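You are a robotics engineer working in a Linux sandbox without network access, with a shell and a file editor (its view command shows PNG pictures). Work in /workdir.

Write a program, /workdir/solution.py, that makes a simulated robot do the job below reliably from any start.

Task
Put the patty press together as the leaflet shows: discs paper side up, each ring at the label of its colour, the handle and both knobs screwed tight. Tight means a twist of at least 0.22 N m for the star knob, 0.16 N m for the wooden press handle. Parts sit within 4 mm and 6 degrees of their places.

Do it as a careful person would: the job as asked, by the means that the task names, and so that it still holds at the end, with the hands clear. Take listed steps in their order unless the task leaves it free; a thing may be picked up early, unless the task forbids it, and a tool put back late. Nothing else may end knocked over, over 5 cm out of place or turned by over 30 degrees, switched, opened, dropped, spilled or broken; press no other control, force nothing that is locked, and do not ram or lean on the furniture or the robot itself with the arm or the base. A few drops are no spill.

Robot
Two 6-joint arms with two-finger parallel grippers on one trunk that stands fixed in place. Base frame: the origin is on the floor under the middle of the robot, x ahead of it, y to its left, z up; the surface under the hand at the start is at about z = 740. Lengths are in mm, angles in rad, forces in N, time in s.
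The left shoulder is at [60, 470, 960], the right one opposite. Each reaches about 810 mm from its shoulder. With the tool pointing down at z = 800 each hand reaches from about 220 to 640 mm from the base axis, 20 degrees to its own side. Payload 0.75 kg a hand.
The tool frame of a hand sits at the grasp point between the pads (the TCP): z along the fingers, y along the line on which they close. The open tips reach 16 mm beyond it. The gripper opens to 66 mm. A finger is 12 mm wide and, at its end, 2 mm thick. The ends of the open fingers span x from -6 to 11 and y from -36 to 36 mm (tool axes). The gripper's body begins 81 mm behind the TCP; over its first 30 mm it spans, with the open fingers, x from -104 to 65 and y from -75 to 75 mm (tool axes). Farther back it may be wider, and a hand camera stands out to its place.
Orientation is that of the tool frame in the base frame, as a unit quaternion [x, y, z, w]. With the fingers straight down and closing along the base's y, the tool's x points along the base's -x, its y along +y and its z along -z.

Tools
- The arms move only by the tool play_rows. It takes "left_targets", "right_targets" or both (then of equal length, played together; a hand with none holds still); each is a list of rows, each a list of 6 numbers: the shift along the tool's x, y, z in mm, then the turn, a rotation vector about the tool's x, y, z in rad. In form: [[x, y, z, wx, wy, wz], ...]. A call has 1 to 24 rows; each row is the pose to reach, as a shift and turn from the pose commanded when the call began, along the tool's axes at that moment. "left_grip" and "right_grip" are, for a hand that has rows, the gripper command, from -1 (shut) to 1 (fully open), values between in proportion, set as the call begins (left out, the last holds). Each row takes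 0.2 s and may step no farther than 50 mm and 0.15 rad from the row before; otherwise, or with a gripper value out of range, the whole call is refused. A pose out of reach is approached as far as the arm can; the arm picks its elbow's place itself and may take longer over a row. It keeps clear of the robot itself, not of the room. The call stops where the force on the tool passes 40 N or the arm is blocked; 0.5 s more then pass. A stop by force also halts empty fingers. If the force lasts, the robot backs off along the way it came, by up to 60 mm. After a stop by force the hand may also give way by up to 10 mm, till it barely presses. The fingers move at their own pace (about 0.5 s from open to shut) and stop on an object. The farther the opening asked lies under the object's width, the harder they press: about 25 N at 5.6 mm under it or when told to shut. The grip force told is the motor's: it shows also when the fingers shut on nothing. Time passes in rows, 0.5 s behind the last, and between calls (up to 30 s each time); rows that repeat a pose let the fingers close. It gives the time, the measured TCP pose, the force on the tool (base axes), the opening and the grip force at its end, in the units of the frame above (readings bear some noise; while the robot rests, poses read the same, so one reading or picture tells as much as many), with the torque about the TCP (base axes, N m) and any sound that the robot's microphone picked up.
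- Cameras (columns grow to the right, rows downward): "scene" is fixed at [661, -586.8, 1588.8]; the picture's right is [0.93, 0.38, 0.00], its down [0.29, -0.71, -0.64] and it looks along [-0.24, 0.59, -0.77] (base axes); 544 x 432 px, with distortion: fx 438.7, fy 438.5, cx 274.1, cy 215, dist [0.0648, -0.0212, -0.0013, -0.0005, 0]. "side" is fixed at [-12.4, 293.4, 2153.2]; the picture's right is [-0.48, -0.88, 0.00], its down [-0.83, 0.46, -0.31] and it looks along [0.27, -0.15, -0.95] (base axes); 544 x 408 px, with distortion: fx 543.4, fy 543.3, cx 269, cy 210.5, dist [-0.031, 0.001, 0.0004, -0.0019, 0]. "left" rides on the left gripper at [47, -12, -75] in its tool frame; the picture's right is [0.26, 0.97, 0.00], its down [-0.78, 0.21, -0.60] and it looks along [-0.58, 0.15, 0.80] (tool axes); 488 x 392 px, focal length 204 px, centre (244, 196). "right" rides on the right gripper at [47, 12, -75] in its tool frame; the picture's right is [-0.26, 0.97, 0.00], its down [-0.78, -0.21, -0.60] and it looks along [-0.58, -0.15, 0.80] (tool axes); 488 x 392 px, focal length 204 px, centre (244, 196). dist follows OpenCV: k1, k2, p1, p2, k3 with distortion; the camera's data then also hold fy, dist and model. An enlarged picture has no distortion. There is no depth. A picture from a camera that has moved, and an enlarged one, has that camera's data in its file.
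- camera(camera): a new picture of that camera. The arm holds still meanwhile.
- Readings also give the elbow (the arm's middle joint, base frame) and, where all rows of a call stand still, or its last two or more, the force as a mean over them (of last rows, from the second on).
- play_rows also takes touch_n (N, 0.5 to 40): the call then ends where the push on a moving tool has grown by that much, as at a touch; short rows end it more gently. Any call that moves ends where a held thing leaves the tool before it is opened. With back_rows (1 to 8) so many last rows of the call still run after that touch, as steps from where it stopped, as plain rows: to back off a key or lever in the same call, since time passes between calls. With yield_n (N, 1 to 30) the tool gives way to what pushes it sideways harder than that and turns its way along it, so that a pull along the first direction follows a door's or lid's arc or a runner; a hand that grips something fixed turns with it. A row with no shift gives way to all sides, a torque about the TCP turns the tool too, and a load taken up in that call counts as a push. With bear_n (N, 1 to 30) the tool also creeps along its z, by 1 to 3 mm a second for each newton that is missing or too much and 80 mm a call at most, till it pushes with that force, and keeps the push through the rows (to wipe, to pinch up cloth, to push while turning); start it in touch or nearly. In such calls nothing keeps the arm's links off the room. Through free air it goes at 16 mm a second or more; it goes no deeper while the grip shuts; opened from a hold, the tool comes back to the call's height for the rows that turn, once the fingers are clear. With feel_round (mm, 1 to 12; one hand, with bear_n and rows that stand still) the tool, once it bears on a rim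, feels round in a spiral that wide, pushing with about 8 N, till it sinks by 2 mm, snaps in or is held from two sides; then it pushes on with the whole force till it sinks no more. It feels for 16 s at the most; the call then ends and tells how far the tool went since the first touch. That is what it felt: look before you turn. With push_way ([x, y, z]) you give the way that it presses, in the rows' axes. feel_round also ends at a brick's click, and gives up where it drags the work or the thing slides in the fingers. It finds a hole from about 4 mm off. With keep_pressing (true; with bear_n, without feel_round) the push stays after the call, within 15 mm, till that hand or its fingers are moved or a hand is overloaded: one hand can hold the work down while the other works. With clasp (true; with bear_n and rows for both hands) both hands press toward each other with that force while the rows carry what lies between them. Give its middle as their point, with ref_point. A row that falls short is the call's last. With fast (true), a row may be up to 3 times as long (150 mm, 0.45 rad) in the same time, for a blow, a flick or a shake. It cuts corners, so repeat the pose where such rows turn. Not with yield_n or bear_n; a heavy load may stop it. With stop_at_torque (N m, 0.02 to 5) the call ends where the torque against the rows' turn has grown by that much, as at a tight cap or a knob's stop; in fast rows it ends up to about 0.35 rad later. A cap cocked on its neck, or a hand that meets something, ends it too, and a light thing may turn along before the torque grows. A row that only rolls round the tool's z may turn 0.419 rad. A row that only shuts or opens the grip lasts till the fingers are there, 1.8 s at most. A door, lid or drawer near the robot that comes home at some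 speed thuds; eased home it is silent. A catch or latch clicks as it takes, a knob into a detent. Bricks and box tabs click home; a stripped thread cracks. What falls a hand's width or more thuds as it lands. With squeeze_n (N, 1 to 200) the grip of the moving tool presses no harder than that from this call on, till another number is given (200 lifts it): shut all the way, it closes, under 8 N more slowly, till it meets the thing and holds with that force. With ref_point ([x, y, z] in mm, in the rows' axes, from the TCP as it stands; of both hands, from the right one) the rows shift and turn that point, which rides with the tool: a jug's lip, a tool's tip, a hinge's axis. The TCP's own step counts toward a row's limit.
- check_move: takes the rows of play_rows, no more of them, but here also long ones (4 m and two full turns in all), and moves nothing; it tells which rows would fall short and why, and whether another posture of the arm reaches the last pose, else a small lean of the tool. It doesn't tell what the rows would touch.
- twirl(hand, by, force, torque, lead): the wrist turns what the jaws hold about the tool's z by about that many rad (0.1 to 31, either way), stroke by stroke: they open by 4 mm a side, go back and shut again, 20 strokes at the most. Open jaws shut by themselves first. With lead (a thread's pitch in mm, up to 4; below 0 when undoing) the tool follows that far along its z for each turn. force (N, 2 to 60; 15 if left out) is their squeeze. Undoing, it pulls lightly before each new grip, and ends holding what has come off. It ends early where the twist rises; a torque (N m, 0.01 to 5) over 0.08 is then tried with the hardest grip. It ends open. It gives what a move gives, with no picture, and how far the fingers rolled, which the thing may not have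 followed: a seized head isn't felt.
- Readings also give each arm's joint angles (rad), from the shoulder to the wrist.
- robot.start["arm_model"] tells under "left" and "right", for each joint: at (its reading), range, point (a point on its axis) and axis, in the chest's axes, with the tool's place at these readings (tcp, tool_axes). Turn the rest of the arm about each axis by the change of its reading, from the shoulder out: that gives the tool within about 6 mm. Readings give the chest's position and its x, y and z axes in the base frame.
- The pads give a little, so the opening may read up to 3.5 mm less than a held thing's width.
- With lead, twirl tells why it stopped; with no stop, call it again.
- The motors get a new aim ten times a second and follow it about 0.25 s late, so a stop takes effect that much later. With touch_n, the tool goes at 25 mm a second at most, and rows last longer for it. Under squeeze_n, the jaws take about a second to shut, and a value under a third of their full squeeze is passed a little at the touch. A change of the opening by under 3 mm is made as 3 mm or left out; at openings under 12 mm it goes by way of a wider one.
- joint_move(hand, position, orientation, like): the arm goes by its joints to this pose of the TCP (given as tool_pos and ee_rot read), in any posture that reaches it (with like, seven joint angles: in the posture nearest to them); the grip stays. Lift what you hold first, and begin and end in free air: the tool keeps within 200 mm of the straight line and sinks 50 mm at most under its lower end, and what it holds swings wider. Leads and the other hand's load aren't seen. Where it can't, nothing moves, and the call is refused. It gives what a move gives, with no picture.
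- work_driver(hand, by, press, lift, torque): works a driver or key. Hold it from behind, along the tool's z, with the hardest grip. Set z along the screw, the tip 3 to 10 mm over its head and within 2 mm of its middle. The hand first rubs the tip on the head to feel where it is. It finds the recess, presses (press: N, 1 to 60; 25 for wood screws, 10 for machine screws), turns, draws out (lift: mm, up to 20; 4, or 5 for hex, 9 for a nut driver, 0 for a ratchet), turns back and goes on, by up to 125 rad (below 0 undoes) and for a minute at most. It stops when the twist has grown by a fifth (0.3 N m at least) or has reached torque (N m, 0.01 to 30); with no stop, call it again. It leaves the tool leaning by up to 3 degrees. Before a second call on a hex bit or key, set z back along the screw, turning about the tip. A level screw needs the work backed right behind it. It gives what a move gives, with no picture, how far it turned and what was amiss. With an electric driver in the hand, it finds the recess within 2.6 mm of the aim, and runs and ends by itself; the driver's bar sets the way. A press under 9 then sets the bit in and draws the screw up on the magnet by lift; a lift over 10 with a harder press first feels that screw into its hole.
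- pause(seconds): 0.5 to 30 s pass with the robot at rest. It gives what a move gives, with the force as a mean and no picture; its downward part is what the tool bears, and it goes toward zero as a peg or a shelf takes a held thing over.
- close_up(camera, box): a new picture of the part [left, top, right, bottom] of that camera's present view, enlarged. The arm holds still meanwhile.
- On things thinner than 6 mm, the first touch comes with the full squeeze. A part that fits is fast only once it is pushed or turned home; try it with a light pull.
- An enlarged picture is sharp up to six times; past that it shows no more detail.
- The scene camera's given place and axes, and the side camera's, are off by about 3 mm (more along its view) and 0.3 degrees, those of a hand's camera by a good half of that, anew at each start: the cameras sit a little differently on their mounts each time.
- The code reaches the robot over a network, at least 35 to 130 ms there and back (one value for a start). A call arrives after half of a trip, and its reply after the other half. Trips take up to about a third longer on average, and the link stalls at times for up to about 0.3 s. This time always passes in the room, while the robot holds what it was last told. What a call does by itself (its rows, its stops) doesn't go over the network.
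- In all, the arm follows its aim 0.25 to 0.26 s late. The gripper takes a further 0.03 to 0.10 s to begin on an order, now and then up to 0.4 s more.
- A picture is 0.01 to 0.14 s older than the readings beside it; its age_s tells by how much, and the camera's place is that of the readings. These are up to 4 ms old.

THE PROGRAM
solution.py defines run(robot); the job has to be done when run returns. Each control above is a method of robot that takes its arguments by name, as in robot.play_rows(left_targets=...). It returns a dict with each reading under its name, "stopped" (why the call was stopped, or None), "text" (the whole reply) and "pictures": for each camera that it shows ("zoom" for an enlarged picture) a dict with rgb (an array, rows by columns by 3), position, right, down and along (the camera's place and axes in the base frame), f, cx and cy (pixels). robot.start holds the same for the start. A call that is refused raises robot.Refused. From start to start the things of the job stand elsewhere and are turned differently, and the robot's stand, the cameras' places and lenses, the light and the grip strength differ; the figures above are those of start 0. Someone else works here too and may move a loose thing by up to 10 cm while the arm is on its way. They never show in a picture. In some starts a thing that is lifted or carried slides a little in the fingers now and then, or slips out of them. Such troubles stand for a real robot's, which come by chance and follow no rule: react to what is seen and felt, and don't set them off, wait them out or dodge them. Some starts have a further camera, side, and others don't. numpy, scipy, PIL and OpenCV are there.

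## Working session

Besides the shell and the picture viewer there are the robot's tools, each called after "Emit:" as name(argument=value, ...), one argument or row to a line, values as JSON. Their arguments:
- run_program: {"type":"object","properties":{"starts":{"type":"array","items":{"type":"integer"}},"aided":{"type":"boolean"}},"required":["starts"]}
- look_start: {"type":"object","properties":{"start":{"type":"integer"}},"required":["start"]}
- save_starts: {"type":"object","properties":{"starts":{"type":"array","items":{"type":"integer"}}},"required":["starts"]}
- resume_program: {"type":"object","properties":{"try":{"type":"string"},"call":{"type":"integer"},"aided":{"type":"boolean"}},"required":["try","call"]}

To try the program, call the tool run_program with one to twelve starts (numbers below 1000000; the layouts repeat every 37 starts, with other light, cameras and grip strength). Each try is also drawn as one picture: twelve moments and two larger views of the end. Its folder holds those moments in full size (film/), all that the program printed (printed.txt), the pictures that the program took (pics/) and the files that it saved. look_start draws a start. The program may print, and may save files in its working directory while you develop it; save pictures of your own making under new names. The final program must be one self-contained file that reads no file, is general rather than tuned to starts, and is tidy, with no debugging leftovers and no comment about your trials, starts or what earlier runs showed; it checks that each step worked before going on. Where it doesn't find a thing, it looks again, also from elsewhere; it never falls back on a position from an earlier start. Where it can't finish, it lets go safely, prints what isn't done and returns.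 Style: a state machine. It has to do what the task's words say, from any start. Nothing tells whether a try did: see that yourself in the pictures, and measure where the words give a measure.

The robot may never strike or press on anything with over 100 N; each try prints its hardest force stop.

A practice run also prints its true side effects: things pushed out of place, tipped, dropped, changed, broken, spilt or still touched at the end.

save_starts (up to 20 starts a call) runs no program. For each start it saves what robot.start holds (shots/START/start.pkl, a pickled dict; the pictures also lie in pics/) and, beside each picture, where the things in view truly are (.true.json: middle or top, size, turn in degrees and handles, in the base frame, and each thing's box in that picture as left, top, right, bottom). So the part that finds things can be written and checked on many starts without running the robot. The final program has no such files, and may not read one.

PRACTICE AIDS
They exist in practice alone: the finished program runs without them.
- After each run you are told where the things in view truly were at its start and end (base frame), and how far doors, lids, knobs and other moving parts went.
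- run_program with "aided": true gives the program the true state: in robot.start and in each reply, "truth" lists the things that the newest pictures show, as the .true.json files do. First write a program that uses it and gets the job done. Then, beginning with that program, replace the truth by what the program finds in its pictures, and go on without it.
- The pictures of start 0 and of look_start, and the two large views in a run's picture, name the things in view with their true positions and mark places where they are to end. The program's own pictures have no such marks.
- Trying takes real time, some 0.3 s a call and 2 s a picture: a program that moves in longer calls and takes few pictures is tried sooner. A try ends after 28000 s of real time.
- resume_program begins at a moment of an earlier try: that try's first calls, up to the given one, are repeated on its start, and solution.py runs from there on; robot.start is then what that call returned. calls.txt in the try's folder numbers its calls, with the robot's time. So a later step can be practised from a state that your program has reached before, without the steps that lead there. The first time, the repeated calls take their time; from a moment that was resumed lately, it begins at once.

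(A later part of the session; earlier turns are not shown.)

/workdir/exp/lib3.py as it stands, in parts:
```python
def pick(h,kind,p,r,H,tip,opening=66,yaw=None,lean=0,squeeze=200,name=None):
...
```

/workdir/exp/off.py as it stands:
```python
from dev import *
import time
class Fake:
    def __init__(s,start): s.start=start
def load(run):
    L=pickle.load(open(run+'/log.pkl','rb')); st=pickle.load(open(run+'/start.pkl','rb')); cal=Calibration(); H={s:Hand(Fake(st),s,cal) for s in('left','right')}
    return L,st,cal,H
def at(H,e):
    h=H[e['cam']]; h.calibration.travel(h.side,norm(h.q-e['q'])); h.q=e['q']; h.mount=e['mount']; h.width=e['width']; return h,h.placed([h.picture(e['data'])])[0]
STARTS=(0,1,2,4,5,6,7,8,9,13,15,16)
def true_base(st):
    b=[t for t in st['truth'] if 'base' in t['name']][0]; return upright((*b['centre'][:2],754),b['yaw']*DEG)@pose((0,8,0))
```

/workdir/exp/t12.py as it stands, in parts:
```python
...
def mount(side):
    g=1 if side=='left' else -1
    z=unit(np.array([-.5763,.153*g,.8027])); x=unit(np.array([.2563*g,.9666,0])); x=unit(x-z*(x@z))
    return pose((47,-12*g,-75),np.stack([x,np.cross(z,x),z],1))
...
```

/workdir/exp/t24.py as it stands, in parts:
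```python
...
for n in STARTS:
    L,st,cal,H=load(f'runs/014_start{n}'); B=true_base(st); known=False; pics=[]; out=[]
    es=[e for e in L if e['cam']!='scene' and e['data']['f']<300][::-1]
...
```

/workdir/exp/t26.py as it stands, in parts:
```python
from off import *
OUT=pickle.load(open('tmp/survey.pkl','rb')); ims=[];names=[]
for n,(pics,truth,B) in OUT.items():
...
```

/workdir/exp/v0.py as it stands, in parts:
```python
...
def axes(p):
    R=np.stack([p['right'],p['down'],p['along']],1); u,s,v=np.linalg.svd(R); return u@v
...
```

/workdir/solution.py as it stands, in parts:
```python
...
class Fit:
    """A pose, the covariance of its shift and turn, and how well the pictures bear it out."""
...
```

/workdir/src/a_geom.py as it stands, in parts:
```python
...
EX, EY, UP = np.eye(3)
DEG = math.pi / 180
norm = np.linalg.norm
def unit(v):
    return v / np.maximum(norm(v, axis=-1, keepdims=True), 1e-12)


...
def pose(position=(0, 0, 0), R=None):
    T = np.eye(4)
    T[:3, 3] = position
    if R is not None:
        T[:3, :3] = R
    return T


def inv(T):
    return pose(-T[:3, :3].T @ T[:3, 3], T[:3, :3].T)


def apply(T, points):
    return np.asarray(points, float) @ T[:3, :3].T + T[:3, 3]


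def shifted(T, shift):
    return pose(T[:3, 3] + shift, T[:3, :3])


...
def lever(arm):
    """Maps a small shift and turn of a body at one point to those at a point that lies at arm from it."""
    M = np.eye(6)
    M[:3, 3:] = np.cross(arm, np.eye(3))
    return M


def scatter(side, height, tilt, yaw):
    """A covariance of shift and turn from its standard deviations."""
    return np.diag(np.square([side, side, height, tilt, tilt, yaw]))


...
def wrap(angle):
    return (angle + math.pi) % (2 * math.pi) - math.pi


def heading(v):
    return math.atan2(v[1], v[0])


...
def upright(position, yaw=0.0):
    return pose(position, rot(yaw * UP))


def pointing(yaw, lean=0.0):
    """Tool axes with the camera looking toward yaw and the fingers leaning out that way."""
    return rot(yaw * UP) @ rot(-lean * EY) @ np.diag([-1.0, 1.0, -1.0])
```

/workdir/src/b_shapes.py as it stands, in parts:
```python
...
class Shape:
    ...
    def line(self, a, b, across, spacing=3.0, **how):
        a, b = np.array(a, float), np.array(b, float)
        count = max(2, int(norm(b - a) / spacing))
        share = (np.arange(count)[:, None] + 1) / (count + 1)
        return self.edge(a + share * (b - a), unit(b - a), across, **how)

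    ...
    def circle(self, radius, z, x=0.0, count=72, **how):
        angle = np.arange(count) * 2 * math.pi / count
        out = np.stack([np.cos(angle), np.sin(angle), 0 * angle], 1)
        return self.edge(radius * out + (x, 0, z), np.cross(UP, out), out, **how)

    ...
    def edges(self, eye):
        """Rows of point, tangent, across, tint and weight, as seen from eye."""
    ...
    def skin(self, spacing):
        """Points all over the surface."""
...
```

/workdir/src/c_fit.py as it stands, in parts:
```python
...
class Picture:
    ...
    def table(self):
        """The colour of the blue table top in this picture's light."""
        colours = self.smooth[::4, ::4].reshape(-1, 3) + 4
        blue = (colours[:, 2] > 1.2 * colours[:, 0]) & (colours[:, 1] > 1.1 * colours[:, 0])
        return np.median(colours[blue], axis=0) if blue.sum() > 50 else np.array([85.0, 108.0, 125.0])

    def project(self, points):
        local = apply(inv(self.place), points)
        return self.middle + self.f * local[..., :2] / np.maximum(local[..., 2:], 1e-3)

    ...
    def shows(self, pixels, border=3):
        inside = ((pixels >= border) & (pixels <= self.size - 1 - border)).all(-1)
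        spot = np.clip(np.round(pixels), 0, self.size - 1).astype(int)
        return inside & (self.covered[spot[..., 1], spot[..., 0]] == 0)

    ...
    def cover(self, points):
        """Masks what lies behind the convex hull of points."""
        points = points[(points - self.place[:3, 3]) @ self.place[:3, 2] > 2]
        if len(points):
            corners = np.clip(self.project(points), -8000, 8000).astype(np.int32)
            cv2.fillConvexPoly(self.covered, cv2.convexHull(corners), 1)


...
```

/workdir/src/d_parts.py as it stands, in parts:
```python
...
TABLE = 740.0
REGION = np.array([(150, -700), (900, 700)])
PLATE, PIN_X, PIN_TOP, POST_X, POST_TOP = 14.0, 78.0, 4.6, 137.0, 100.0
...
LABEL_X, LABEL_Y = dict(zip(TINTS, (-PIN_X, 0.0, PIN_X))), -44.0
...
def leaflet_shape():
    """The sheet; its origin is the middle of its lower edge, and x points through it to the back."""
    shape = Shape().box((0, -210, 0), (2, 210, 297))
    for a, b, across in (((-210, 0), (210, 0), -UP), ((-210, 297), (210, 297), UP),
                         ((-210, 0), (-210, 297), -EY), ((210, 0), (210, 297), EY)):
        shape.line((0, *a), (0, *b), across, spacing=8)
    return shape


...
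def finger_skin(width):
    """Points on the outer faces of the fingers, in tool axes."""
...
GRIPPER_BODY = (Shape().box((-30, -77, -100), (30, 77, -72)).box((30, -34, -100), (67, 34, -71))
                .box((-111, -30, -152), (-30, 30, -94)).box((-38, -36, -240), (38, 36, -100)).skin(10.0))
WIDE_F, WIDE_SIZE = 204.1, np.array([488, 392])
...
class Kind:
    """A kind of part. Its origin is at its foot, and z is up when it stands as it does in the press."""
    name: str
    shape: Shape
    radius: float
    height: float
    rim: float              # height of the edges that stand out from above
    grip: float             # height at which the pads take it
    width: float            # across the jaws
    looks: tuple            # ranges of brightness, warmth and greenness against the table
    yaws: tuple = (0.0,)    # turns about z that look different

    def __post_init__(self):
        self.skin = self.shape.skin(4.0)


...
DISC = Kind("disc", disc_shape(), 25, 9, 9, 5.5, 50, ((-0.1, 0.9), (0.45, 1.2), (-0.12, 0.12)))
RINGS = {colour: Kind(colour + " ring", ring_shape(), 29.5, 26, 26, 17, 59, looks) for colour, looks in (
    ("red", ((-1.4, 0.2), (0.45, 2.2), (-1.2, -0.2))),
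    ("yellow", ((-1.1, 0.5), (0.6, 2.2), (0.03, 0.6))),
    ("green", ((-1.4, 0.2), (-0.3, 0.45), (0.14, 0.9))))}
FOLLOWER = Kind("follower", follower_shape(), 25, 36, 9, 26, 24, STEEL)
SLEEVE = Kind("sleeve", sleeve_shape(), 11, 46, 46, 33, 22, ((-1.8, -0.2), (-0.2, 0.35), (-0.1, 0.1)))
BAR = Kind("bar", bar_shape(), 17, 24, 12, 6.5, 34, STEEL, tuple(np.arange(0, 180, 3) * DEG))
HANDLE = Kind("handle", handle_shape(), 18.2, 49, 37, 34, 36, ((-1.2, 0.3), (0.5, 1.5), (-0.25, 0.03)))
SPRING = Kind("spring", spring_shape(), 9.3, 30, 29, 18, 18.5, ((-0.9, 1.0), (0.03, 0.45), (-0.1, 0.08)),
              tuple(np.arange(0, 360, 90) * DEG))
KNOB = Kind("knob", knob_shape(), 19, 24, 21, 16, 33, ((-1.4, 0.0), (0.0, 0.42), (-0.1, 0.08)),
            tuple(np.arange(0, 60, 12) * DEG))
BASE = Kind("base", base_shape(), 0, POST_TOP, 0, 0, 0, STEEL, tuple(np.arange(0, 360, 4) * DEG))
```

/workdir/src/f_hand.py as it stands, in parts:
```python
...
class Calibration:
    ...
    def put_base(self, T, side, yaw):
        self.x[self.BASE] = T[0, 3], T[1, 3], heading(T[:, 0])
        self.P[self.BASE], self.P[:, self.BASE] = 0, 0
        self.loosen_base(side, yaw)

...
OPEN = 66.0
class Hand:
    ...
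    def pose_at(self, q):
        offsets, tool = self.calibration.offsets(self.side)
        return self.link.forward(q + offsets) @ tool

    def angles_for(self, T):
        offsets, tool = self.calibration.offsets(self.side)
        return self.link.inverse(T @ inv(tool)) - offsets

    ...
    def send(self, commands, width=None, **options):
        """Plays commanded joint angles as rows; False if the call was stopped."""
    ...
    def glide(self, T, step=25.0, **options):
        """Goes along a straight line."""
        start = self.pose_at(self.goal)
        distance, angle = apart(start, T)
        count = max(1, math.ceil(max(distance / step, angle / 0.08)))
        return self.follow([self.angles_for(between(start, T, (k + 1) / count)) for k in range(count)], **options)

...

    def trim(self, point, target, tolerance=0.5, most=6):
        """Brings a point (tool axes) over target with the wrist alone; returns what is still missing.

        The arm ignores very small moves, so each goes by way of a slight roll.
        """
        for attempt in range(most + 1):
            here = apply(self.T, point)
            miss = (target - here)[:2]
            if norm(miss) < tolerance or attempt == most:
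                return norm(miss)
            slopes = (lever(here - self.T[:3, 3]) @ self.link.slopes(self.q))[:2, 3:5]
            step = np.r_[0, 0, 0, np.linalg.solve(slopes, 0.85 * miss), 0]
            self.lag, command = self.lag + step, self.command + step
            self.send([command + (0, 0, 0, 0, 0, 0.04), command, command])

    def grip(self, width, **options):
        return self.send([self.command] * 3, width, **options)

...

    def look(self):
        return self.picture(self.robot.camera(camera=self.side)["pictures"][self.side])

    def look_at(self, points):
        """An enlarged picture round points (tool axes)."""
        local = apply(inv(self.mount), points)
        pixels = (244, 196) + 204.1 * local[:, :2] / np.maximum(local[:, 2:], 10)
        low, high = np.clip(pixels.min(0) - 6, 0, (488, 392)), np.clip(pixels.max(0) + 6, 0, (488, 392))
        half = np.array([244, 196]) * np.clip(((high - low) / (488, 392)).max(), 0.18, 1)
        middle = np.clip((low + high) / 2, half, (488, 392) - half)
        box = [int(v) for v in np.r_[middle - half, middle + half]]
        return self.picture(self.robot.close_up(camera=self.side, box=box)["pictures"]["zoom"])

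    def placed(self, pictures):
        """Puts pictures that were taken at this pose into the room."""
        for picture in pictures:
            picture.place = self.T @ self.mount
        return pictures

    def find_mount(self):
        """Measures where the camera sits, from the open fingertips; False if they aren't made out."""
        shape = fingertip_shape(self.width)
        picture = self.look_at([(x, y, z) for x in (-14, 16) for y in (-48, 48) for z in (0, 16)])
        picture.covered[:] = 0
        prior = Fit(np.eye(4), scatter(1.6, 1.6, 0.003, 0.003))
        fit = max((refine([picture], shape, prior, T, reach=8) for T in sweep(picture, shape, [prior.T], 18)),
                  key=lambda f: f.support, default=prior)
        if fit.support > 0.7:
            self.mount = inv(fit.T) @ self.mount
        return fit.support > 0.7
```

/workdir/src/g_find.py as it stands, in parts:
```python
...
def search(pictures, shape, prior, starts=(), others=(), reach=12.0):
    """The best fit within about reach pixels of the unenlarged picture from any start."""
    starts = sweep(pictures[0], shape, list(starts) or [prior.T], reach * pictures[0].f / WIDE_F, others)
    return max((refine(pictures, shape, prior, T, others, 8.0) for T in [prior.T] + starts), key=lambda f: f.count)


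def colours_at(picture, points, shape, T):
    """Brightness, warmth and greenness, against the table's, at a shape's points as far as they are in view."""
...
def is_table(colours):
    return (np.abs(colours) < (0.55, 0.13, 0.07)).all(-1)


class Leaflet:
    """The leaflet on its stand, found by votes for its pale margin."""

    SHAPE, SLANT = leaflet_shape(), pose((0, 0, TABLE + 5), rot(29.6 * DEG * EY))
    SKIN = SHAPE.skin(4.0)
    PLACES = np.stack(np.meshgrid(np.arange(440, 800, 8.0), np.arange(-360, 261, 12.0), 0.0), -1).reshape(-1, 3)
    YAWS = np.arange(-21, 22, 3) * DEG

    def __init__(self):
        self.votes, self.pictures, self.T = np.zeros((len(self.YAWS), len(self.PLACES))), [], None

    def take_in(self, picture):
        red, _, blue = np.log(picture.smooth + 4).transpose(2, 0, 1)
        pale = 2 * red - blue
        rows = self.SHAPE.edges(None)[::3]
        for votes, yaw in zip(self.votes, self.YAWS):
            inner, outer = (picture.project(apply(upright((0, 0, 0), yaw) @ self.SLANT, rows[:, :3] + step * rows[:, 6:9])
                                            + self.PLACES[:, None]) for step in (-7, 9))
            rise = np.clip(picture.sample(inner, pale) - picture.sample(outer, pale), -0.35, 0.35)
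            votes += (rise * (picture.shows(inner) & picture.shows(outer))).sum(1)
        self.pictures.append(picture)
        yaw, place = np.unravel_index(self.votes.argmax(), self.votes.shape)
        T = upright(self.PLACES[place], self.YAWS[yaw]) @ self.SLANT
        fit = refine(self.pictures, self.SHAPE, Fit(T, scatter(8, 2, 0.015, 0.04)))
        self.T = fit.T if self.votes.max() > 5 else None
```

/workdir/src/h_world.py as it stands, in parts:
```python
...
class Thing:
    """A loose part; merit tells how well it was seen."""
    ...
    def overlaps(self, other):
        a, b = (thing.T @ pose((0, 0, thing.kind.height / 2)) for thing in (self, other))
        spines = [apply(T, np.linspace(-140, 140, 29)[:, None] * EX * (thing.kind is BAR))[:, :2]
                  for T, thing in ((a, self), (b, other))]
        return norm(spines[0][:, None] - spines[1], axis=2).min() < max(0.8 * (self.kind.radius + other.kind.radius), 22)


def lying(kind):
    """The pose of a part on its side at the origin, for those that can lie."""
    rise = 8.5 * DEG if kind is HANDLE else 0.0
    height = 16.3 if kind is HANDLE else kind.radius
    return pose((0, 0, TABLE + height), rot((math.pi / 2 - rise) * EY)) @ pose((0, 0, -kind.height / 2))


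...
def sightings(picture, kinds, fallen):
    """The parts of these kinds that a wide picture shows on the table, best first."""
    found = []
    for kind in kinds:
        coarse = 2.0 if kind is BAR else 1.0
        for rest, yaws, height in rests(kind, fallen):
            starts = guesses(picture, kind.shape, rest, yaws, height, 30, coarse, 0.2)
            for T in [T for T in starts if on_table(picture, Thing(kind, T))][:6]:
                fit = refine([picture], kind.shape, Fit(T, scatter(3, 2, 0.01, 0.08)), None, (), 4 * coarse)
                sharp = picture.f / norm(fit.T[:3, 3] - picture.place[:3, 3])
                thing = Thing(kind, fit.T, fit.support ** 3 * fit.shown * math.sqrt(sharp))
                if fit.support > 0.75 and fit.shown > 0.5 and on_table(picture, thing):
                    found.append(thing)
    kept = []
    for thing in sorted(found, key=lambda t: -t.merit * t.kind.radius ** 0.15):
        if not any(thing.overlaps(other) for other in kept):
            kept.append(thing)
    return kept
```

View /workdir/tmp/m.png

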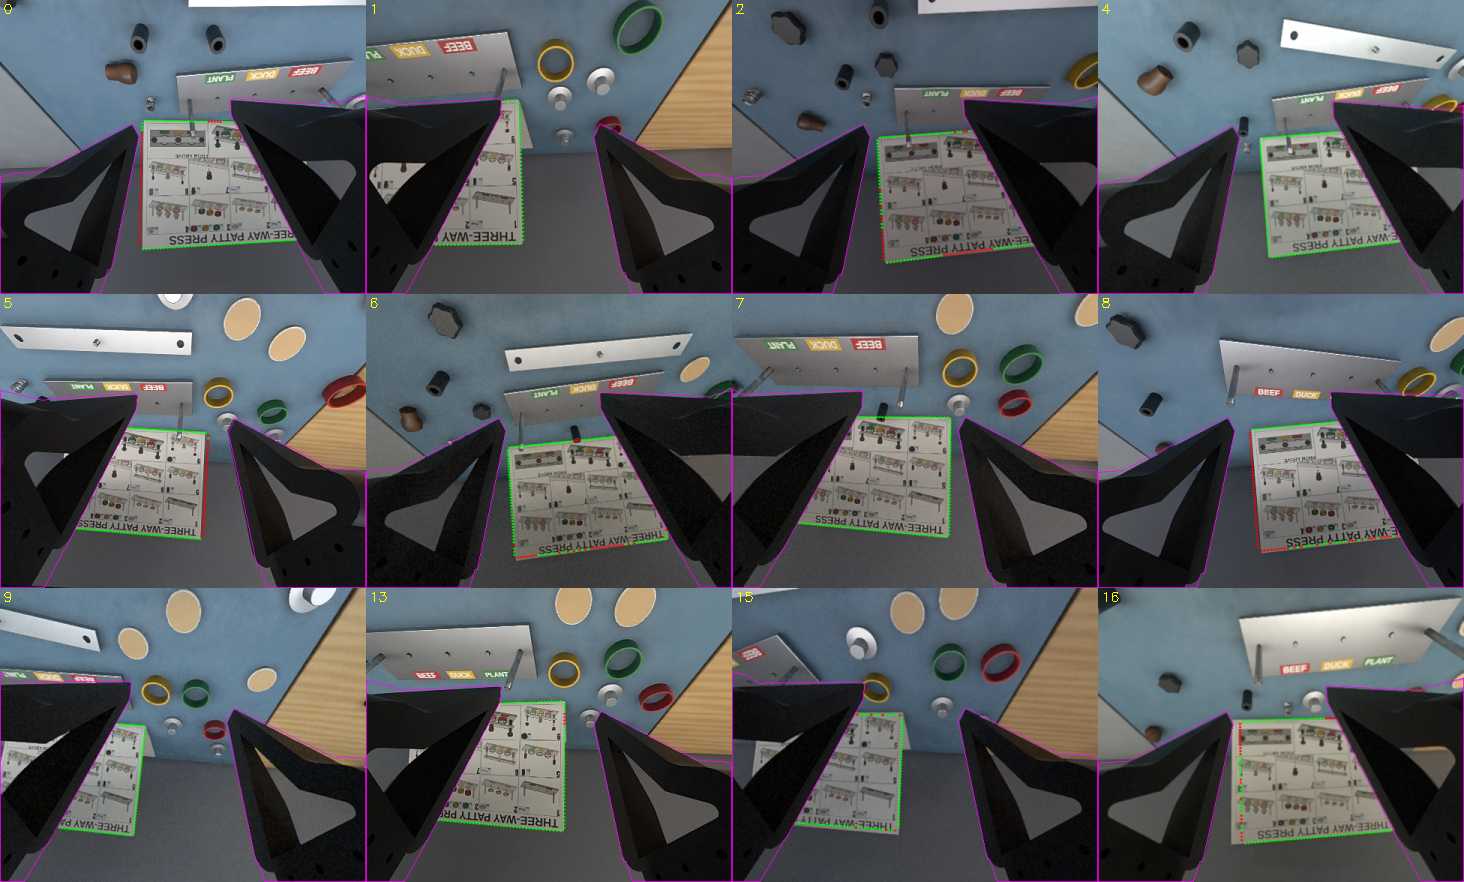

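```bash
cd /workdir; python3 - <<'E'
s=open('src/d_parts.py').read()
s=s.replace("shape.line((0, *a), (0, *b), across, spacing=8)","shape.line((0, *a), (0, *b), across, spacing=8, tint=-unit(np.array([2.0, 1, 0])))")
open('src/d_parts.py','w').write(s)
s=open('src/g_find.py').read()
s=s.replace("self.votes.max() > 5","self.votes.max() > 17").replace("SKIN = SHAPE.skin(4.0)","SKIN = Shape().box((-4, -220, 0), (-4, 220, 305)).skin(4.0)")
open('src/g_find.py','w').write(s)
s=open('src/f_hand.py').read()
i=s.index("    def trim(self"); j=s.index("    def grip(self")
s=s[:i]+'''    def rise(self, height, step=15.0, **options):
        return self.glide(shifted(self.pose_at(self.goal), height * UP), step, **options)

    def trim(self, point, target, tolerance=0.5, way=None):
        """Brings a point (tool axes) over target with the wrist alone; returns what is still missing.

        With way, a pair of a direction in tool axes and a heading, it lines those up as well.
        The arm ignores very small moves, so each goes by way of a slight roll.
        """
        before = self.q
        for attempt in range(7):
            here = apply(self.T, point)
            miss = (target - here)[:2]
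            slopes = (lever(here - self.T[:3, 3]) @ self.link.slopes(self.q))[[0, 1, 5], 3:]
            if way is None:
                slopes[2], miss = UP, np.r_[miss, 0]
            else:
                slopes[2], miss = POST_X * slopes[2], np.r_[miss, POST_X * wrap(way[1] - heading(self.T[:3, :3] @ way[0]))]
            if norm(miss) < tolerance or attempt == 6:
                break
            command = self.command + np.r_[0, 0, 0, np.clip(np.linalg.solve(slopes, 0.85 * miss), -0.04, 0.04)]
            if not self.send([command + (0, 0, 0, 0, 0, 0.04), command, command]):
                return math.inf
        self.goal = self.goal + self.q - before
        self.lag = self.command - self.goal
        return norm(miss)

'''+s[j:]
s=s.replace('''        pixels = (244, 196) + 204.1 * local[:, :2] / np.maximum(local[:, 2:], 10)
        low, high = np.clip(pixels.min(0) - 6, 0, (488, 392)), np.clip(pixels.max(0) + 6, 0, (488, 392))
        half = np.array([244, 196]) * np.clip(((high - low) / (488, 392)).max(), 0.18, 1)
        middle = np.clip((low + high) / 2, half, (488, 392) - half)
''','''        pixels = WIDE_SIZE / 2 + WIDE_F * local[:, :2] / np.maximum(local[:, 2:], 10)
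        low, high = np.clip(pixels.min(0) - 6, 0, WIDE_SIZE), np.clip(pixels.max(0) + 6, 0, WIDE_SIZE)
        half = WIDE_SIZE / 2 * np.clip(((high - low) / WIDE_SIZE).max(), 0.18, 1)
        middle = np.clip((low + high) / 2, half, WIDE_SIZE - half)
''')
i=s.index("    def look(self):"); j=s.index("    def find_mount")
s=s[:i]+'''    def look(self):
        """A wide picture, placed in the room."""
        return self.placed(self.picture(self.robot.camera(camera=self.side)["pictures"][self.side]))

    def look_at(self, points):
        """An enlarged picture round points, all in tool axes."""
        local = apply(inv(self.mount), points)
        pixels = WIDE_SIZE / 2 + WIDE_F * local[:, :2] / np.maximum(local[:, 2:], 10)
        low, high = np.clip(pixels.min(0) - 12, 0, WIDE_SIZE), np.clip(pixels.max(0) + 12, 0, WIDE_SIZE)
        half = WIDE_SIZE / 2 * np.clip(((high - low) / WIDE_SIZE).max(), 0.18, 1)
        middle = np.clip((low + high) / 2, half, WIDE_SIZE - half)
        box = [int(v) for v in np.r_[middle - half, middle + half]]
        return self.picture(self.robot.close_up(camera=self.side, box=box)["pictures"]["zoom"])

    def look_closely(self, kind, T):
        """An enlarged picture of a part in the room."""
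        return self.placed(self.look_at(apply(inv(self.T) @ T, kind.skin)))

    def placed(self, picture):
        picture.place = self.T @ self.mount
        return picture

'''+s[j:]
s=s.replace("for y in (-48, 48) for z","for y in (-44, 44) for z")
open('src/f_hand.py','w').write(s)

s=open('src/h_world.py').read()
i=s.index("    kept = []\n")
s=s[:i]+'''    return sorted(found, key=lambda thing: -thing.merit)


@dataclass(eq=False)
class Slot:
    """A place in the press. Heights are those of the part's foot over the plate."""
    name: str
    kind: Kind
    x: float
    entry: float            # where the part first meets what takes it
    seat: float             # where it ends
    twist: float = 0.0      # N m to which it is screwed
    filled: bool = False
    tight: bool = False
    tries: int = 0

    @property
    def done(self):
        return self.filled and (self.tight or not self.twist)


def leaflet_steps():
    pins = [(f"at the {colour} label", x) for colour, x in LABEL_X.items()]
    posts = [("on the red side's post", -POST_X), ("on the green side's post", POST_X)]
    return ([Slot("disc " + where, DISC, x, PIN_TOP, 0) for where, x in pins]
            + [Slot(kind.name, kind, LABEL_X[colour], 9, 0) for colour, kind in RINGS.items()]
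            + [Slot("follower " + where, FOLLOWER, x, 26, 9) for where, x in pins]
            + [Slot("sleeve " + where, SLEEVE, x, POST_TOP, 0) for where, x in posts]
            + [Slot("bar", BAR, 0, POST_TOP, 46), Slot("handle", HANDLE, 0, 70, 58, 0.3)]
            + [Slot("spring " + where, SPRING, x, POST_TOP, 58) for where, x in posts]
            + [Slot("knob " + where, KNOB, x, POST_TOP, 88, 0.4) for where, x in posts])


class Room:
    """A map of how high things stand, in several copies that are widened by growing margins."""

    CELL, MARGINS = 2.0, np.array([2, 4, 8, 14, 22])

    def __init__(self, clouds, span):
        self.size = ((REGION[1] - REGION[0]) / self.CELL).astype(int)
        heights = np.full(self.size, TABLE, np.float32)
        points = np.vstack(clouds)
        np.maximum.at(heights, self.cells(points), points[:, 2])
        y = REGION[0, 1] + self.CELL * np.arange(self.size[1])
        heights[:, (y < span[0]) | (y > span[1])] = TABLE + 130
        self.maps = np.array([cv2.dilate(heights, cv2.getStructuringElement(cv2.MORPH_ELLIPSE, (m + 1, m + 1)))
                              for m in self.MARGINS.tolist()])

    def cells(self, points):
        return tuple(np.clip(np.round((points[:, :2] - REGION[0]) / self.CELL).astype(int), 0, self.size - 1).T)

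    def clearance(self, points, upward=1.0):
        """The widest margin that all points keep: sideways, and by the share `upward` also above things."""
        rows, columns = self.cells(points)
        free = (points[:, 2] >= self.maps[:, rows, columns] + upward * self.MARGINS[:, None]).all(1)
        return int((self.MARGINS * free).max())


class World:
    def __init__(self, calibration):
        self.calibration, self.leaflet = calibration, Leaflet()
        self.things, self.slots = [], leaflet_steps()
        self.ground = np.zeros((0, 2))

    def place_of(self, slot, height=None):
        return self.calibration.base @ pose((slot.x, 0, slot.seat if height is None else height))

    def assembled(self, without=None):
        return [(slot.kind, self.place_of(slot)) for slot in self.slots if slot.filled and slot is not without]

    def occluders(self, without=None):
        return [(kind.shape, T, 1.0) for kind, T in self.assembled(without)]

    def wanted(self):
        """The kinds of the parts that aren't in the press yet, one entry for each part."""
        return [slot.kind for slot in self.slots if not slot.filled]

    def missing(self):
        wanted = self.wanted()
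        return [kind for kind in dict.fromkeys(wanted) if sum(t.kind is kind for t in self.things) < wanted.count(kind)]

    def note_ground(self):
        """Notes where things have stood: between those places there is table."""
        corners = apply(self.calibration.base, [(x, y, 0) for x in (-160, 160) for y in (-55, 39)])
        middles = [apply(t.T, (x, 0, 0)) for t in self.things for x in ((-140, 140) if t.kind is BAR else (0,))]
        points = np.vstack([self.ground, corners[:, :2], *(m[:2] for m in middles)])
        self.ground = cv2.convexHull(points.astype(np.float32))[:, 0]

    def room(self, without=None):
        solids = [(BASE, self.calibration.base)] + self.assembled(without)
        solids += [(thing.kind, thing.T) for thing in self.things if thing is not without]
        clouds = [apply(T, kind.skin) for kind, T in solids] + [apply(self.leaflet.T, Leaflet.SKIN)]
        return Room(clouds, (self.ground[:, 1].min() - 115, self.ground[:, 1].max() + 115))

    def mask(self, picture):
        """Masks the press and the leaflet."""
        base = self.calibration.base
        picture.cover(apply(base, BASE.skin[BASE.skin[:, 2] <= 0]))
        for sign in (-1, 1):
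            picture.cover(apply(base, [(sign * POST_X + x, y, z) for x in (-6, 6) for y in (-6, 6) for z in (0, POST_TOP)]))
        for kind, T in self.assembled():
            picture.cover(apply(T, kind.skin))
        if self.leaflet.T is not None:
            picture.cover(apply(self.leaflet.T, Leaflet.SHAPE.edges(None)[:, :3]))

    def scan(self, hand, picture, fallen=False):
        """Brings the list of loose parts up to date with a wide picture that the hand has just taken."""
        self.mask(picture)
        self.things = [thing for thing in self.things if not is_gone(picture, thing)]
        seen, met = sightings(picture, dict.fromkeys(self.wanted()), fallen), []
        for new in seen:
            if any(new.overlaps(thing) for thing in met):
                continue
            met.append(new)
            known = [thing for thing in self.things if thing.overlaps(new)]
            if len(known) == 1 and known[0].kind is new.kind and known[0].stands == new.stands:
                if new.merit > 0.8 * known[0].merit or norm(new.middle - known[0].middle) > 15:
                    known[0].T, known[0].merit = new.T, new.merit
                continue
            new = confirmed(hand, new, [rival for rival in seen if rival.overlaps(new)])
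            if new is not None:
                self.things = [thing for thing in self.things if not thing.overlaps(new)] + [new]


def is_gone(picture, thing):
    """Whether a picture has the bare table where a part was."""
    if picture.shows(picture.project(apply(thing.T, thing.kind.skin))).mean() < 0.8:
        return False
    colours = colours_at(picture, thing.kind.skin, thing.kind.shape, thing.T)
    return (is_table(colours) & (colours[:, 0] > -0.35)).mean() > 0.85


def confirmed(hand, thing, rivals):
    """The one of some overlapping sightings that an enlarged picture bears out, if any."""
    picture = hand.look_closely(thing.kind, thing.T)
    fits = [(search([picture], rival.kind.shape, Fit(rival.T, scatter(4, 3, 0.015, 0.15)), spins(rival.kind, rival.T), (), 4),
             rival) for rival in rivals[:4]]
    fit, best = max(fits, key=lambda pair: pair[0].support * pair[0].shown ** 0.5 / pair[1].kind.sure)
    return Thing(best.kind, fit.T, best.merit) if fit.support > best.kind.sure else None


def spins(kind, T):
    """The turns of a part about its axis that a search has to try."""
    return [T] if kind is BAR else [T @ upright((0, 0, 0), yaw) for yaw in kind.yaws]
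'''
open('src/h_world.py','w').write(s)
s=open('src/d_parts.py').read()
s=s.replace("    yaws: tuple = (0.0,)    # turns about z that look different\n","    yaws: tuple = (0.0,)    # turns about z that look different\n    sure: float = 0.62      # support from which a fit in an enlarged picture is believed\n")
s=s.replace("tuple(np.arange(0, 360, 90) * DEG))","tuple(np.arange(0, 360, 90) * DEG), 0.55)").replace("tuple(np.arange(0, 60, 12) * DEG))","tuple(np.arange(0, 60, 12) * DEG), 0.55)")
open('src/d_parts.py','w').write(s)
E
cat > src/i_plan.py <<'E'

# ---------------------------------------------------------------------------
# Planning: which hand takes a part, how it leans, and where the part is set down between
# ---------------------------------------------------------------------------

LEANS = (0, 8, 16, 23, 30, 36, 42, 50, 58, 70, 82, 95, 110, 122, -15, -30, -40, -55, -70, -82, -95, -110, -122)
SPIN = 15 * DEG
RELAY_COST = 3.0


def pad_of(kind):
    """The point of the tool that comes to lie on a part's axis."""
    depth = {DISC: 3.5, BAR: 4.5}.get(kind, 8.0)
    return np.array([3.4 - 0.2 * depth, 0, 15.7 - depth])


def grasp(kind, lean):
    """The tool's pose on a part, in the part's axes; lean is in degrees."""
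    R, pad = pointing(0, lean * DEG), pad_of(kind)
    tips = (np.array([(-1.6, 0, 15.7), (8.3, 0, 15.7)]) - pad) @ R[2]
    return pose(max(kind.grip, 1.5 - tips.min()) * UP - R @ pad, R)


def opening(kind):
    return min(OPEN, kind.width + 18)


@functools.cache
def fingers(kind):
    return finger_skin(opening(kind))


@dataclass
class Way:
    """A pose of a hand on a part."""
    hand: Hand
    lean: float
    tool: np.ndarray
    cost: float


def cost_of(hand, kind, tool, room, lift):
    """How awkward a pose of the tool is, and that pose raised by lift; infinite if it won't do."""
    if tool[2, 2] > -0.5:
        return math.inf
    postures = [hand.angles_for(T) for T in (tool, shifted(tool, lift * UP))]
    slack = min(map(hand.link.slack, postures))
    if slack < 0.08:
        return math.inf
    body, tips = room.clearance(apply(tool, GRIPPER_BODY)), room.clearance(apply(tool, fingers(kind)), 0)
    if body < 4 or tips < 2:
        return math.inf
    lean, (_, _, _, twist, _, roll) = math.acos(-tool[2, 2]), np.abs(postures[0])
    return (10 * max(0, 0.3 - slack) + 8 / body + 5 / tips - 0.6
            + 1.6 * lean ** 2 + 0.3 * twist + 0.1 * roll ** 2)


def spins_for(kind, T, free):
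    """Turns about a part's axis from which it may be held; free, where the part's own turn is still open."""
    if T[2, 2] < 0.7:
        down = heading(-T[2, :3])
        return np.array([down, down + math.pi])
    if kind is BAR:
        return np.array([0, math.pi])
    return np.arange(0, 2 * math.pi - 0.01, 60 * DEG if kind is KNOB and not free else SPIN)


def costs_round(hand, kind, T, lean, spins, room, lift):
    tools = [T @ upright((0, 0, 0), spin) @ grasp(kind, lean) for spin in spins]
    return tools, np.array([cost_of(hand, kind, tool, room, lift) for tool in tools])


def ways(hands, kind, T, room, free=False, lift=45.0, turning=False, only=None):
    """The best way to hold a part at T for each hand and lean; if turning, with room to turn it clockwise."""
    found = {}
    for hand in hands:
        if norm(T[:3, 3] - hand.link.shoulder) > 810:
            continue
        for lean in LEANS:
            if (only is not None and (hand, lean) not in only) or (T[2, 2] > 0.95 and abs(lean) > 60):
                continue
            tools, costs = costs_round(hand, kind, T, lean, spins_for(kind, T, free), room, lift)
            if turning:
                costs = np.max([np.roll(costs, k) for k in range(4)], axis=0)
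            if np.isfinite(costs.min()):
                found[hand, lean] = Way(hand, lean, tools[costs.argmin()], costs.min())
    return found


@dataclass
class Move:
    """A pick and a put; spot is the part's pose on the table, or None if it goes into the press."""
    pick: Way = None
    put: Way = None
    spot: np.ndarray = None
    cost: float = math.inf


def joined(picks, puts, spot=None):
    moves = [Move(way, puts[key], spot, way.cost + puts[key].cost) for key, way in picks.items() if key in puts]
    return min(moves, key=lambda move: move.cost, default=Move())


def free_spots(world, room, kind, near):
    """Points of the table with room for a part, the roomy ones near some points first."""
    low, high = world.ground.min(0), world.ground.max(0)
    angle = np.arange(0, 2 * math.pi, 0.15)[:, None]
    rim = np.hstack([np.cos(angle), np.sin(angle), 0 * angle])
    spots = []
    for x in np.arange(low[0], high[0], 12.0):
        for y in np.arange(low[1], high[1], 12.0):
            spot = np.array([x, y, TABLE])
            if cv2.pointPolygonTest(world.ground, (x, y), True) >= 0 and room.clearance(spot[None], 0) >= 22:
                margin = room.clearance(spot + max(kind.radius, 22) * rim, 0)
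                if margin >= 8:
                    spots.append((sum(norm(spot - point) ** 2 for point in near) + 4e5 / margin, x, y))
    kept = []
    for _, x, y in sorted(spots):
        if all(math.hypot(x - other[0], y - other[1]) > 40 for other in kept):
            kept.append(np.array([x, y, 0]))
    return kept


def plan_move(world, hands, thing, slot):
    """The next move that brings a part to its slot: straight there, or by way of the table."""
    kind, room, place = thing.kind, world.room(thing), world.place_of(slot)
    picks = ways(hands, kind, thing.T, room)
    puts = ways(hands, kind, place, room, True, slot.entry - slot.seat + 30, slot.twist > 0)
    best = joined(picks, puts)
    if not picks or not puts or kind is BAR:
        return best
    cheapest = min(puts.values(), key=lambda way: way.cost)
    least = min(way.cost for way in picks.values()) + cheapest.cost + RELAY_COST
    near = [min(picks.values(), key=lambda way: way.cost).hand.link.shoulder, cheapest.hand.link.shoulder, place[:3, 3]]
    spots = free_spots(world, room, kind, near) if best.cost > least else []
    for count, spot in enumerate(spots[:30]):
        if count >= 6 and np.isfinite(best.cost):
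            break
        T = pose(spot + TABLE * UP)
        there = ways(hands, kind, T, room, True, only={*picks, *puts})
        move = joined(picks, there, T)
        move.cost += joined(there, puts).cost + RELAY_COST
        best = min(best, move, key=lambda m: m.cost)
    return best if np.isfinite(best.cost) or thing.stands else plan_turn(hands, kind, picks, spots, room)


def plan_turn(hands, kind, picks, spots, room):
    """A move that lays a lying part down anew, so that it can be stood up from there."""
    best = Move()
    for count, spot in enumerate(spots[:30]):
        if count >= 3 and np.isfinite(best.cost):
            break
        standing = ways(hands, kind, pose(spot + TABLE * UP), room, True)
        for yaw in np.arange(0, 360, 30) * DEG:
            T = upright(spot, yaw) @ lying(kind)
            there = ways(hands, kind, T, room, only={*picks, *standing})
            move = joined(picks, there, T)
            move.cost += joined(there, standing).cost
            best = min(best, move, key=lambda m: m.cost)
    return best


def plan_strokes(hand, kind, T, room):
    """The lean, and the range of the tool's turn about a standing part, that screw it down best."""
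    spins, best = np.arange(0, 2 * math.pi - 0.01, SPIN), (math.inf, None, 0, 0)
    for lean in [lean for lean in LEANS if 0 <= lean <= 50]:
        tools, costs = costs_round(hand, kind, upright(T[:3, 3]), lean, spins, room, 5.0)
        rolls = [hand.angles_for(tool)[5] for tool in tools]
        for first in range(len(spins)):
            worst = costs[first]
            for count in range(1, 17):
                worst = max(worst, costs[first - count])
                if not np.isfinite(worst) or abs(rolls[first - count] - rolls[first - count + 1]) > 1:
                    break
                if count >= 4:
                    best = min(best, (worst + 16 / count, lean, spins[first], count * SPIN), key=lambda b: b[0])
    return best[1:]


def viewpoints(hand, point, room, distance=190.0):
    """Poses from which the hand's camera has a clear view of a point, the handiest first."""
    found = []
    for lean in (0, 15, 30, 45):
        for turn in (0, -0.6, 0.6, -1.2, 1.2):
            R = pointing(heading(point - hand.link.shoulder) + turn, lean * DEG)
            tool = pose(point - R @ (hand.mount[:3, 3] + distance * np.array([-0.25, 0, 0.97])), R)
            gripper = apply(tool, np.vstack([GRIPPER_BODY, finger_skin(OPEN)]))
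            if hand.link.slack(hand.angles_for(tool)) > 0.12 and room.clearance(gripper) >= 14:
                found.append((lean + 25 * abs(turn), tool))
    return [tool for _, tool in sorted(found, key=lambda f: f[0])]
E
cat > exp/t27.py <<'E'
from off import *
OUT=pickle.load(open('tmp/survey.pkl','rb'))
KINDS=[DISC,*RINGS.values(),FOLLOWER,SLEEVE,BAR,HANDLE,SPRING,KNOB]
for n in map(int,sys.argv[1:]):
    pics,truth,B=OUT[n]; L,st,cal,H=load(f'runs/014_start{n}'); cal.put_base(true_base(st),1,.01); w=World(cal); hands=list(H.values())
    for i in (0,1,4,5): w.leaflet.take_in(pics[i])
    for t in truth[1:]:
        k=[k for k in KINDS if all(x in t['name'].split() for x in k.name.split())][0]; w.things.append(Thing(k,upright((*t['centre'][:2],740),t['yaw']*DEG)))
    for p in pics[:4]:
        w.mask(p)
        for th in sightings(p,[KNOB,HANDLE],False):
            if th.merit>.3 and not any(th.overlaps(o) for o in w.things): w.things.append(th)
    w.note_ground(); out=[]; t0=time.time()
    for slot in w.slots:
        c=[t for t in w.things if t.kind is slot.kind]
        if not c: out.append('MISSING'); continue
        th=min(c,key=lambda t:norm(t.middle-w.place_of(slot)[:3,3])); s=slot.kind.name[:4]+':'
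        for hop in range(4):
            m=plan_move(w,hands,th,slot)
            if not np.isfinite(m.cost): s+='FAIL(%d,%d)'%(len(ways(hands,th.kind,th.T,w.room(th))),len(ways(hands,th.kind,w.place_of(slot),w.room(th),True))); break
            s+='%s%d(%.1f,%.1f)'%(m.pick.hand.side[0],m.pick.lean,m.pick.cost,m.put.cost)
            if m.spot is None: break
            th.T=m.spot; s+='>'
        w.things.remove(th); slot.filled=True
        if slot.twist and m.pick:
            lean,a,span=plan_strokes(m.pick.hand,slot.kind,w.place_of(slot),w.room(slot)); s+='[%s,%d]'%(lean,span/DEG)
        out.append(s)
    print(n,*out,'%.0fs'%(time.time()-t0),flush=True)
E
./py exp/t27.py 0 1 2 4 5 6 > tmp/a.txt 2>&1 & ./py exp/t27.py 7 8 9 13 15 16 > tmp/b.txt 2>&1; wait; cat tmp/a.txt tmp/b.txt
```

```text
0 disc:l-30(0.7,1.6) disc:l30(1.3,0.5) disc:l36(1.5,2.8) red :l0(-0.0,1.8) yell:l23(0.8,1.3) gree:l36(1.3,4.0) foll:l-30(0.8,1.0) foll:l-30(1.0,1.1) foll:l-40(1.2,3.2) slee:l30(1.4,1.1) slee:r8(0.0,0.8) bar:l23(0.5,2.2) hand:r50(2.3,3.5)[36,90] spri:l30(1.6,1.1) spri:r8(0.3,0.3) knob:r0(0.0,-0.0)>l0(-0.0,0.1)[0,224] knob:r0(0.1,0.6)[0,224] 8s
1 disc:l-30(0.5,1.5) disc:l30(1.3,0.6) disc:l-15(0.1,0.5)>r8(0.2,0.6) red :l8(0.0,2.6) yell:l23(0.7,1.4) gree:l0(-0.0,0.1)>r0(0.4,0.5) foll:l-30(0.7,1.0) foll:l-30(0.6,1.2) foll:l23(0.9,0.3)>r8(0.0,0.4) slee:r36(2.2,1.5) slee:r0(-0.0,0.8) bar:r16(0.3,0.3) hand:r-55(1.0,2.3)[0,239] spri:l30(0.6,1.0) spri:r23(1.0,0.8) knob:r0(-0.0,-0.0)>l0(-0.0,0.2)[0,239] knob:r-15(0.1,0.4)[0,224] 8s
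2 disc:l-30(0.6,3.4) disc:l36(1.5,2.2) disc:l-15(0.1,0.6)>r16(0.3,1.1) red :l-30(0.5,3.4) yell:l30(1.0,3.1) gree:l8(0.0,0.2)>r16(0.1,1.9) foll:l-30(1.2,2.6) foll:l-40(3.9,2.5) foll:l8(0.0,0.0)>r8(0.1,1.3) slee:r8(0.0,0.0)>l23(0.3,0.7) slee:r0(-0.0,0.8) bar:r23(0.5,1.7) hand:r36(3.2,0.9)[36,90] spri:r8(0.2,0.0)>l16(0.1,0.7) spri:r0(-0.0,0.4) knob:r8(0.3,0.0)>l23(0.3,0.5)[30,105] knob:r0(-0.0,0.1)[0,239] 12s
4 disc:l-30(0.5,2.6) disc:l36(1.5,1.2) disc:l-15(0.1,0.1)>r30(0.7,1.5) red :l-30(0.7,2.5) yell:l23(0.5,2.6) gree:l0(-0.0,-0.0)>r16(0.1,3.3) foll:l-30(0.6,1.7) foll:l-30(1.1,2.0) foll:l8(0.0,0.0)>r-30(0.7,1.1) slee:r0(0.0,-0.0)>l23(0.3,0.8) slee:r16(0.5,1.0) bar:l36(1.3,2.5) hand:r-95(0.4,0.4)>r36(1.9,0.8)[36,90] spri:r-30(1.7,0.8)>l8(0.0,0.4) spri:r16(0.4,0.4) knob:r0(-0.0,-0.0)>l8(0.0,0.3)[16,135] knob:r16(0.6,0.3)[23,135] 12s
5 disc:l-30(0.5,2.2) disc:l30(1.2,1.4) disc:l0(0.3,0.1)>r30(0.9,2.4) red :l-30(0.4,2.7) yell:l30(0.9,1.8) gree:FAIL(11,6) foll:l-30(0.9,1.3) foll:l-30(0.4,1.7) foll:l-40(1.3,4.0) slee:r16(0.3,0.1)>l23(0.2,0.7) slee:r23(0.7,0.8) bar:l36(1.1,2.8) hand:r-82(0.2,0.1)>r42(1.2,1.6)[42,90] spri:r0(-0.0,-0.0)>l16(0.1,0.5) spri:r16(0.3,0.5) knob:r0(-0.0,-0.0)>l16(0.1,0.3)[23,135] knob:r16(0.8,0.3)[23,105] 13s
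6 disc:l36(1.3,4.3) disc:l42(1.6,3.1) disc:l0(-0.0,-0.0)>r36(2.6,1.3) red :l-40(1.2,4.4) yell:l-40(3.0,4.4) gree:l0(-0.0,-0.0)>r36(2.4,2.6) foll:l-40(1.9,2.9) foll:FAIL(0,16) foll:l16(0.1,0.3)>r-40(3.0,1.3) slee:r-40(2.2,3.1) slee:r0(-0.0,0.8) bar:r23(0.7,1.0) hand:r-55(3.8,3.3)[23,105] spri:r36(1.4,2.3) spri:r8(0.0,0.4) knob:r42(1.6,2.5)[42,59] knob:r0(0.0,0.1)[0,239] 12s
7 disc:l16(0.5,1.0) disc:l23(1.0,0.3) disc:l36(1.6,1.9) red :l0(-0.0,1.1) yell:l16(0.3,1.6) gree:l36(1.4,2.6) foll:l0(0.1,1.0) foll:l-30(1.6,1.0) foll:l-40(1.8,2.2) slee:l23(1.4,0.7) slee:r0(-0.0,0.8) bar:r23(0.4,0.5) hand:r-40(2.2,2.0)[30,105] spri:r0(-0.0,-0.0)>l0(-0.0,0.4) spri:r0(-0.0,0.4) knob:r0(-0.0,-0.0)>l0(-0.0,0.1)[0,239] knob:r0(0.1,0.1)[0,224] 8s
8 disc:r36(2.5,1.3) disc:l36(1.4,2.1) disc:l-30(0.5,3.4) red :l8(0.1,0.2)>r16(0.6,1.0) yell:l16(0.1,0.3)>r0(0.1,-0.0) gree:l-40(1.2,2.9) foll:l8(0.0,0.1)>r8(0.1,0.5) foll:l-40(1.6,2.3) foll:l-30(1.4,2.0) slee:r0(-0.0,0.8) slee:r30(0.6,1.3) bar:r0(0.0,0.1) hand:r-55(1.4,2.0)[0,239] spri:r0(-0.0,0.4) spri:r-30(0.4,2.0) knob:r0(0.0,0.1)[0,239] knob:r36(1.6,1.2)[36,74] 11s
9 disc:r30(0.9,0.5) disc:l0(-0.0,-0.0)>r16(0.4,0.1) disc:l0(-0.0,-0.0)>r16(0.4,0.5) red :l16(0.6,0.1)>r23(0.3,0.7) yell:l16(0.2,0.1)>r8(0.4,0.4) gree:l0(-0.0,-0.0)>r8(0.4,0.8) foll:l30(1.1,0.7)>r-30(0.8,1.0) foll:l36(2.4,1.1)>r8(0.0,0.0) foll:l0(-0.0,-0.0)>r8(0.0,0.4) slee:r36(1.3,1.3) slee:r0(-0.0,0.8) bar:r16(0.3,0.3) hand:r-55(2.4,3.4)[23,135] spri:r36(1.2,1.2) spri:r23(0.3,0.7) knob:r36(1.5,1.6)[42,90] knob:r0(-0.0,0.1)[0,224] 12s
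13 disc:l36(1.4,2.5) disc:l23(0.9,0.7) disc:l-30(0.5,1.5) red :l36(1.5,3.3) yell:l23(0.6,1.0) gree:l0(-0.0,1.4) foll:l-40(1.3,2.8) foll:l-30(0.7,1.1) foll:l-30(1.1,1.0) slee:r8(0.1,0.8) slee:r36(1.4,1.2) bar:r8(0.1,0.1) hand:r-82(-0.0,0.2)>r42(1.1,1.4)[0,239] spri:r0(-0.0,0.4) spri:r36(1.4,1.3) knob:r0(0.1,0.1)[0,224] knob:r36(1.5,1.5)[42,74] 10s
15 disc:r36(2.8,1.2) disc:l-15(0.1,1.1)>r8(0.4,0.1) disc:l-15(0.1,1.1)>r8(0.4,0.5) red :l16(0.4,0.3)>r8(0.3,0.5) yell:l16(0.1,0.3)>r8(0.3,0.4) gree:l16(0.3,0.3)>r8(0.3,0.7) foll:r-30(1.4,0.7) foll:l16(0.1,0.1)>r8(0.2,0.0) foll:l16(0.1,0.1)>r8(0.2,0.2) slee:r8(0.0,0.8) slee:r0(-0.0,0.9) bar:r0(0.0,0.2) hand:r95(2.8,0.6)>r42(1.0,1.5)[0,239] spri:r8(0.3,0.4) spri:r0(-0.0,0.3) knob:r8(0.4,0.2)[0,239] knob:r-15(0.2,0.3)[0,239] 14s
16 disc:l36(1.4,2.0) disc:l16(0.4,0.6) disc:l8(0.1,0.9) red :l36(1.3,2.4) yell:l16(0.1,0.9) gree:l23(1.1,2.3) foll:r-15(1.6,0.1) foll:l23(0.3,1.3) foll:l0(-0.0,0.6) slee:r0(-0.0,0.8) slee:r-30(0.4,1.5) bar:r0(0.0,0.1) hand:r-55(0.6,2.6)[0,224] spri:r16(0.1,0.5) spri:r-30(0.4,1.5) knob:r0(-0.0,0.1)[0,224] knob:r30(1.1,0.7)[36,90] 5s
```

```bash
cd /workdir; cat > exp/t28.py <<'E'
from off import *
OUT=pickle.load(open('tmp/survey.pkl','rb'))
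KINDS=[DISC,*RINGS.values(),FOLLOWER,SLEEVE,BAR,HANDLE,SPRING,KNOB]
def mk(n,upto):
    pics,truth,B=OUT[n]; L,st,cal,H=load(f'runs/014_start{n}'); cal.put_base(true_base(st),1,.01); w=World(cal); hands=list(H.values())
    for i in (0,1,4,5): w.leaflet.take_in(pics[i])
    for t in truth[1:]:
        k=[k for k in KINDS if all(x in t['name'].split() for x in k.name.split())][0]; w.things.append(Thing(k,upright((*t['centre'][:2],740),t['yaw']*DEG)))
    w.note_ground()
    for slot in w.slots[:upto]:
        th=min([t for t in w.things if t.kind is slot.kind],key=lambda t:norm(t.middle-w.place_of(slot)[:3,3])); w.things.remove(th); slot.filled=True
    return w,hands
w,hands=mk(5,5); slot=w.slots[5]; th=[t for t in w.things if t.kind is slot.kind][0]; room=w.room(th)
for T in (th.T,w.place_of(slot)): print([(k[0].side,k[1],round(v.cost,1)) for k,v in ways(hands,th.kind,T,room,True).items()])
sp=free_spots(w,room,th.kind,[h.link.shoulder for h in hands]); print(np.array(sp)[:,:2].tolist())
im=cv2.cvtColor(np.clip((room.maps[0]-740)*3,0,255).astype(np.uint8),cv2.COLOR_GRAY2BGR)
for s in sp: cv2.circle(im,tuple(((s[:2]-REGION[0])/2).astype(int)[::-1].tolist()),3,(0,0,255),-1)
cv2.polylines(im,[((w.ground-REGION[0])/2).astype(np.int32)[:,::-1].copy()],True,(0,255,0))
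cv2.imwrite('tmp/m.png',cv2.resize(im[::-1,::-1],None,fx=1.5,fy=1.5))
w,hands=mk(6,7); 
for th in [t for t in w.things if t.kind is FOLLOWER]:
    room=w.room(th); print(th.T[:3,3],[(k[0].side,k[1],round(v.cost,1)) for k,v in ways(hands,th.kind,th.T,room,True).items()])
th=[t for t in w.things if t.kind is FOLLOWER][0]; room=w.room(th); h=hands[0]
for lean in (42,50,58):
    for a in (-45,-30,-15,0):
        tool=upright(th.T[:3,3],a*DEG)@grasp(FOLLOWER,lean); print(lean,a,'%.2f'%h.link.slack(h.angles_for(tool)),room.clearance(apply(tool,GRIPPER_BODY)),room.clearance(apply(tool,fingers(FOLLOWER)),0),end=' | ')
E
./py exp/t28.py
```

```text
[('left', 0, np.float64(-0.0)), ('left', 8, np.float64(0.0)), ('left', 16, np.float64(0.1)), ('left', 23, np.float64(0.5)), ('left', 30, np.float64(0.9)), ('left', 36, np.float64(1.3)), ('left', 42, np.float64(1.6)), ('left', 50, np.float64(2.3)), ('left', -15, np.float64(0.2)), ('left', -30, np.float64(0.7)), ('left', -40, np.float64(1.2))]
[('right', 23, np.float64(4.9)), ('right', 36, np.float64(3.5)), ('right', 42, np.float64(2.4)), ('right', 50, np.float64(3.2)), ('right', 58, np.float64(4.4)), ('right', -40, np.float64(2.5))]
[[347.0, -180.0], [347.0, 216.0], [371.0, -216.0], [347.0, 264.0], [383.0, 240.0], [419.0, -204.0], [419.0, 216.0], [347.0, 312.0], [383.0, 288.0], [407.0, -252.0], [419.0, 264.0], [347.0, 360.0], [455.0, 240.0], [383.0, 336.0], [419.0, 312.0], [491.0, 216.0], [455.0, 288.0], [347.0, 408.0], [383.0, 384.0], [491.0, 264.0], [419.0, 360.0], [455.0, 336.0], [491.0, 312.0], [419.0, 408.0], [455.0, 384.0], [491.0, 360.0], [527.0, 288.0], [527.0, 336.0], [455.0, 432.0], [491.0, 408.0], [527.0, 384.0], [563.0, 360.0], [491.0, 456.0], [587.0, 324.0], [527.0, 432.0], [563.0, 408.0]]
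[751. 232. 740.] []
[650. 350. 740.] [('left', 8, np.float64(1.2)), ('left', 16, np.float64(0.1)), ('left', 23, np.float64(0.3)), ('left', 30, np.float64(0.6)), ('left', 36, np.float64(1.0)), ('left', 42, np.float64(1.4)), ('left', 50, np.float64(2.0)), ('left', 58, np.float64(3.7)), ('left', -15, np.float64(1.0)), ('left', -30, np.float64(1.0)), ('left', -40, np.float64(1.3))]
42 -45 -0.22 22 22 | 42 -30 -0.05 22 22 | 42 -15 -0.03 8 22 | 42 0 -0.13 0 22 | 50 -45 -0.07 14 22 | 50 -30 0.04 14 22 | 50 -15 0.05 8 22 | 50 0 -0.01 0 22 | 58 -45 -0.03 8 22 | 58 -30 0.02 8 22 | 58 -15 -0.12 8 22 | 58 0 0.02 0 22 | 
```

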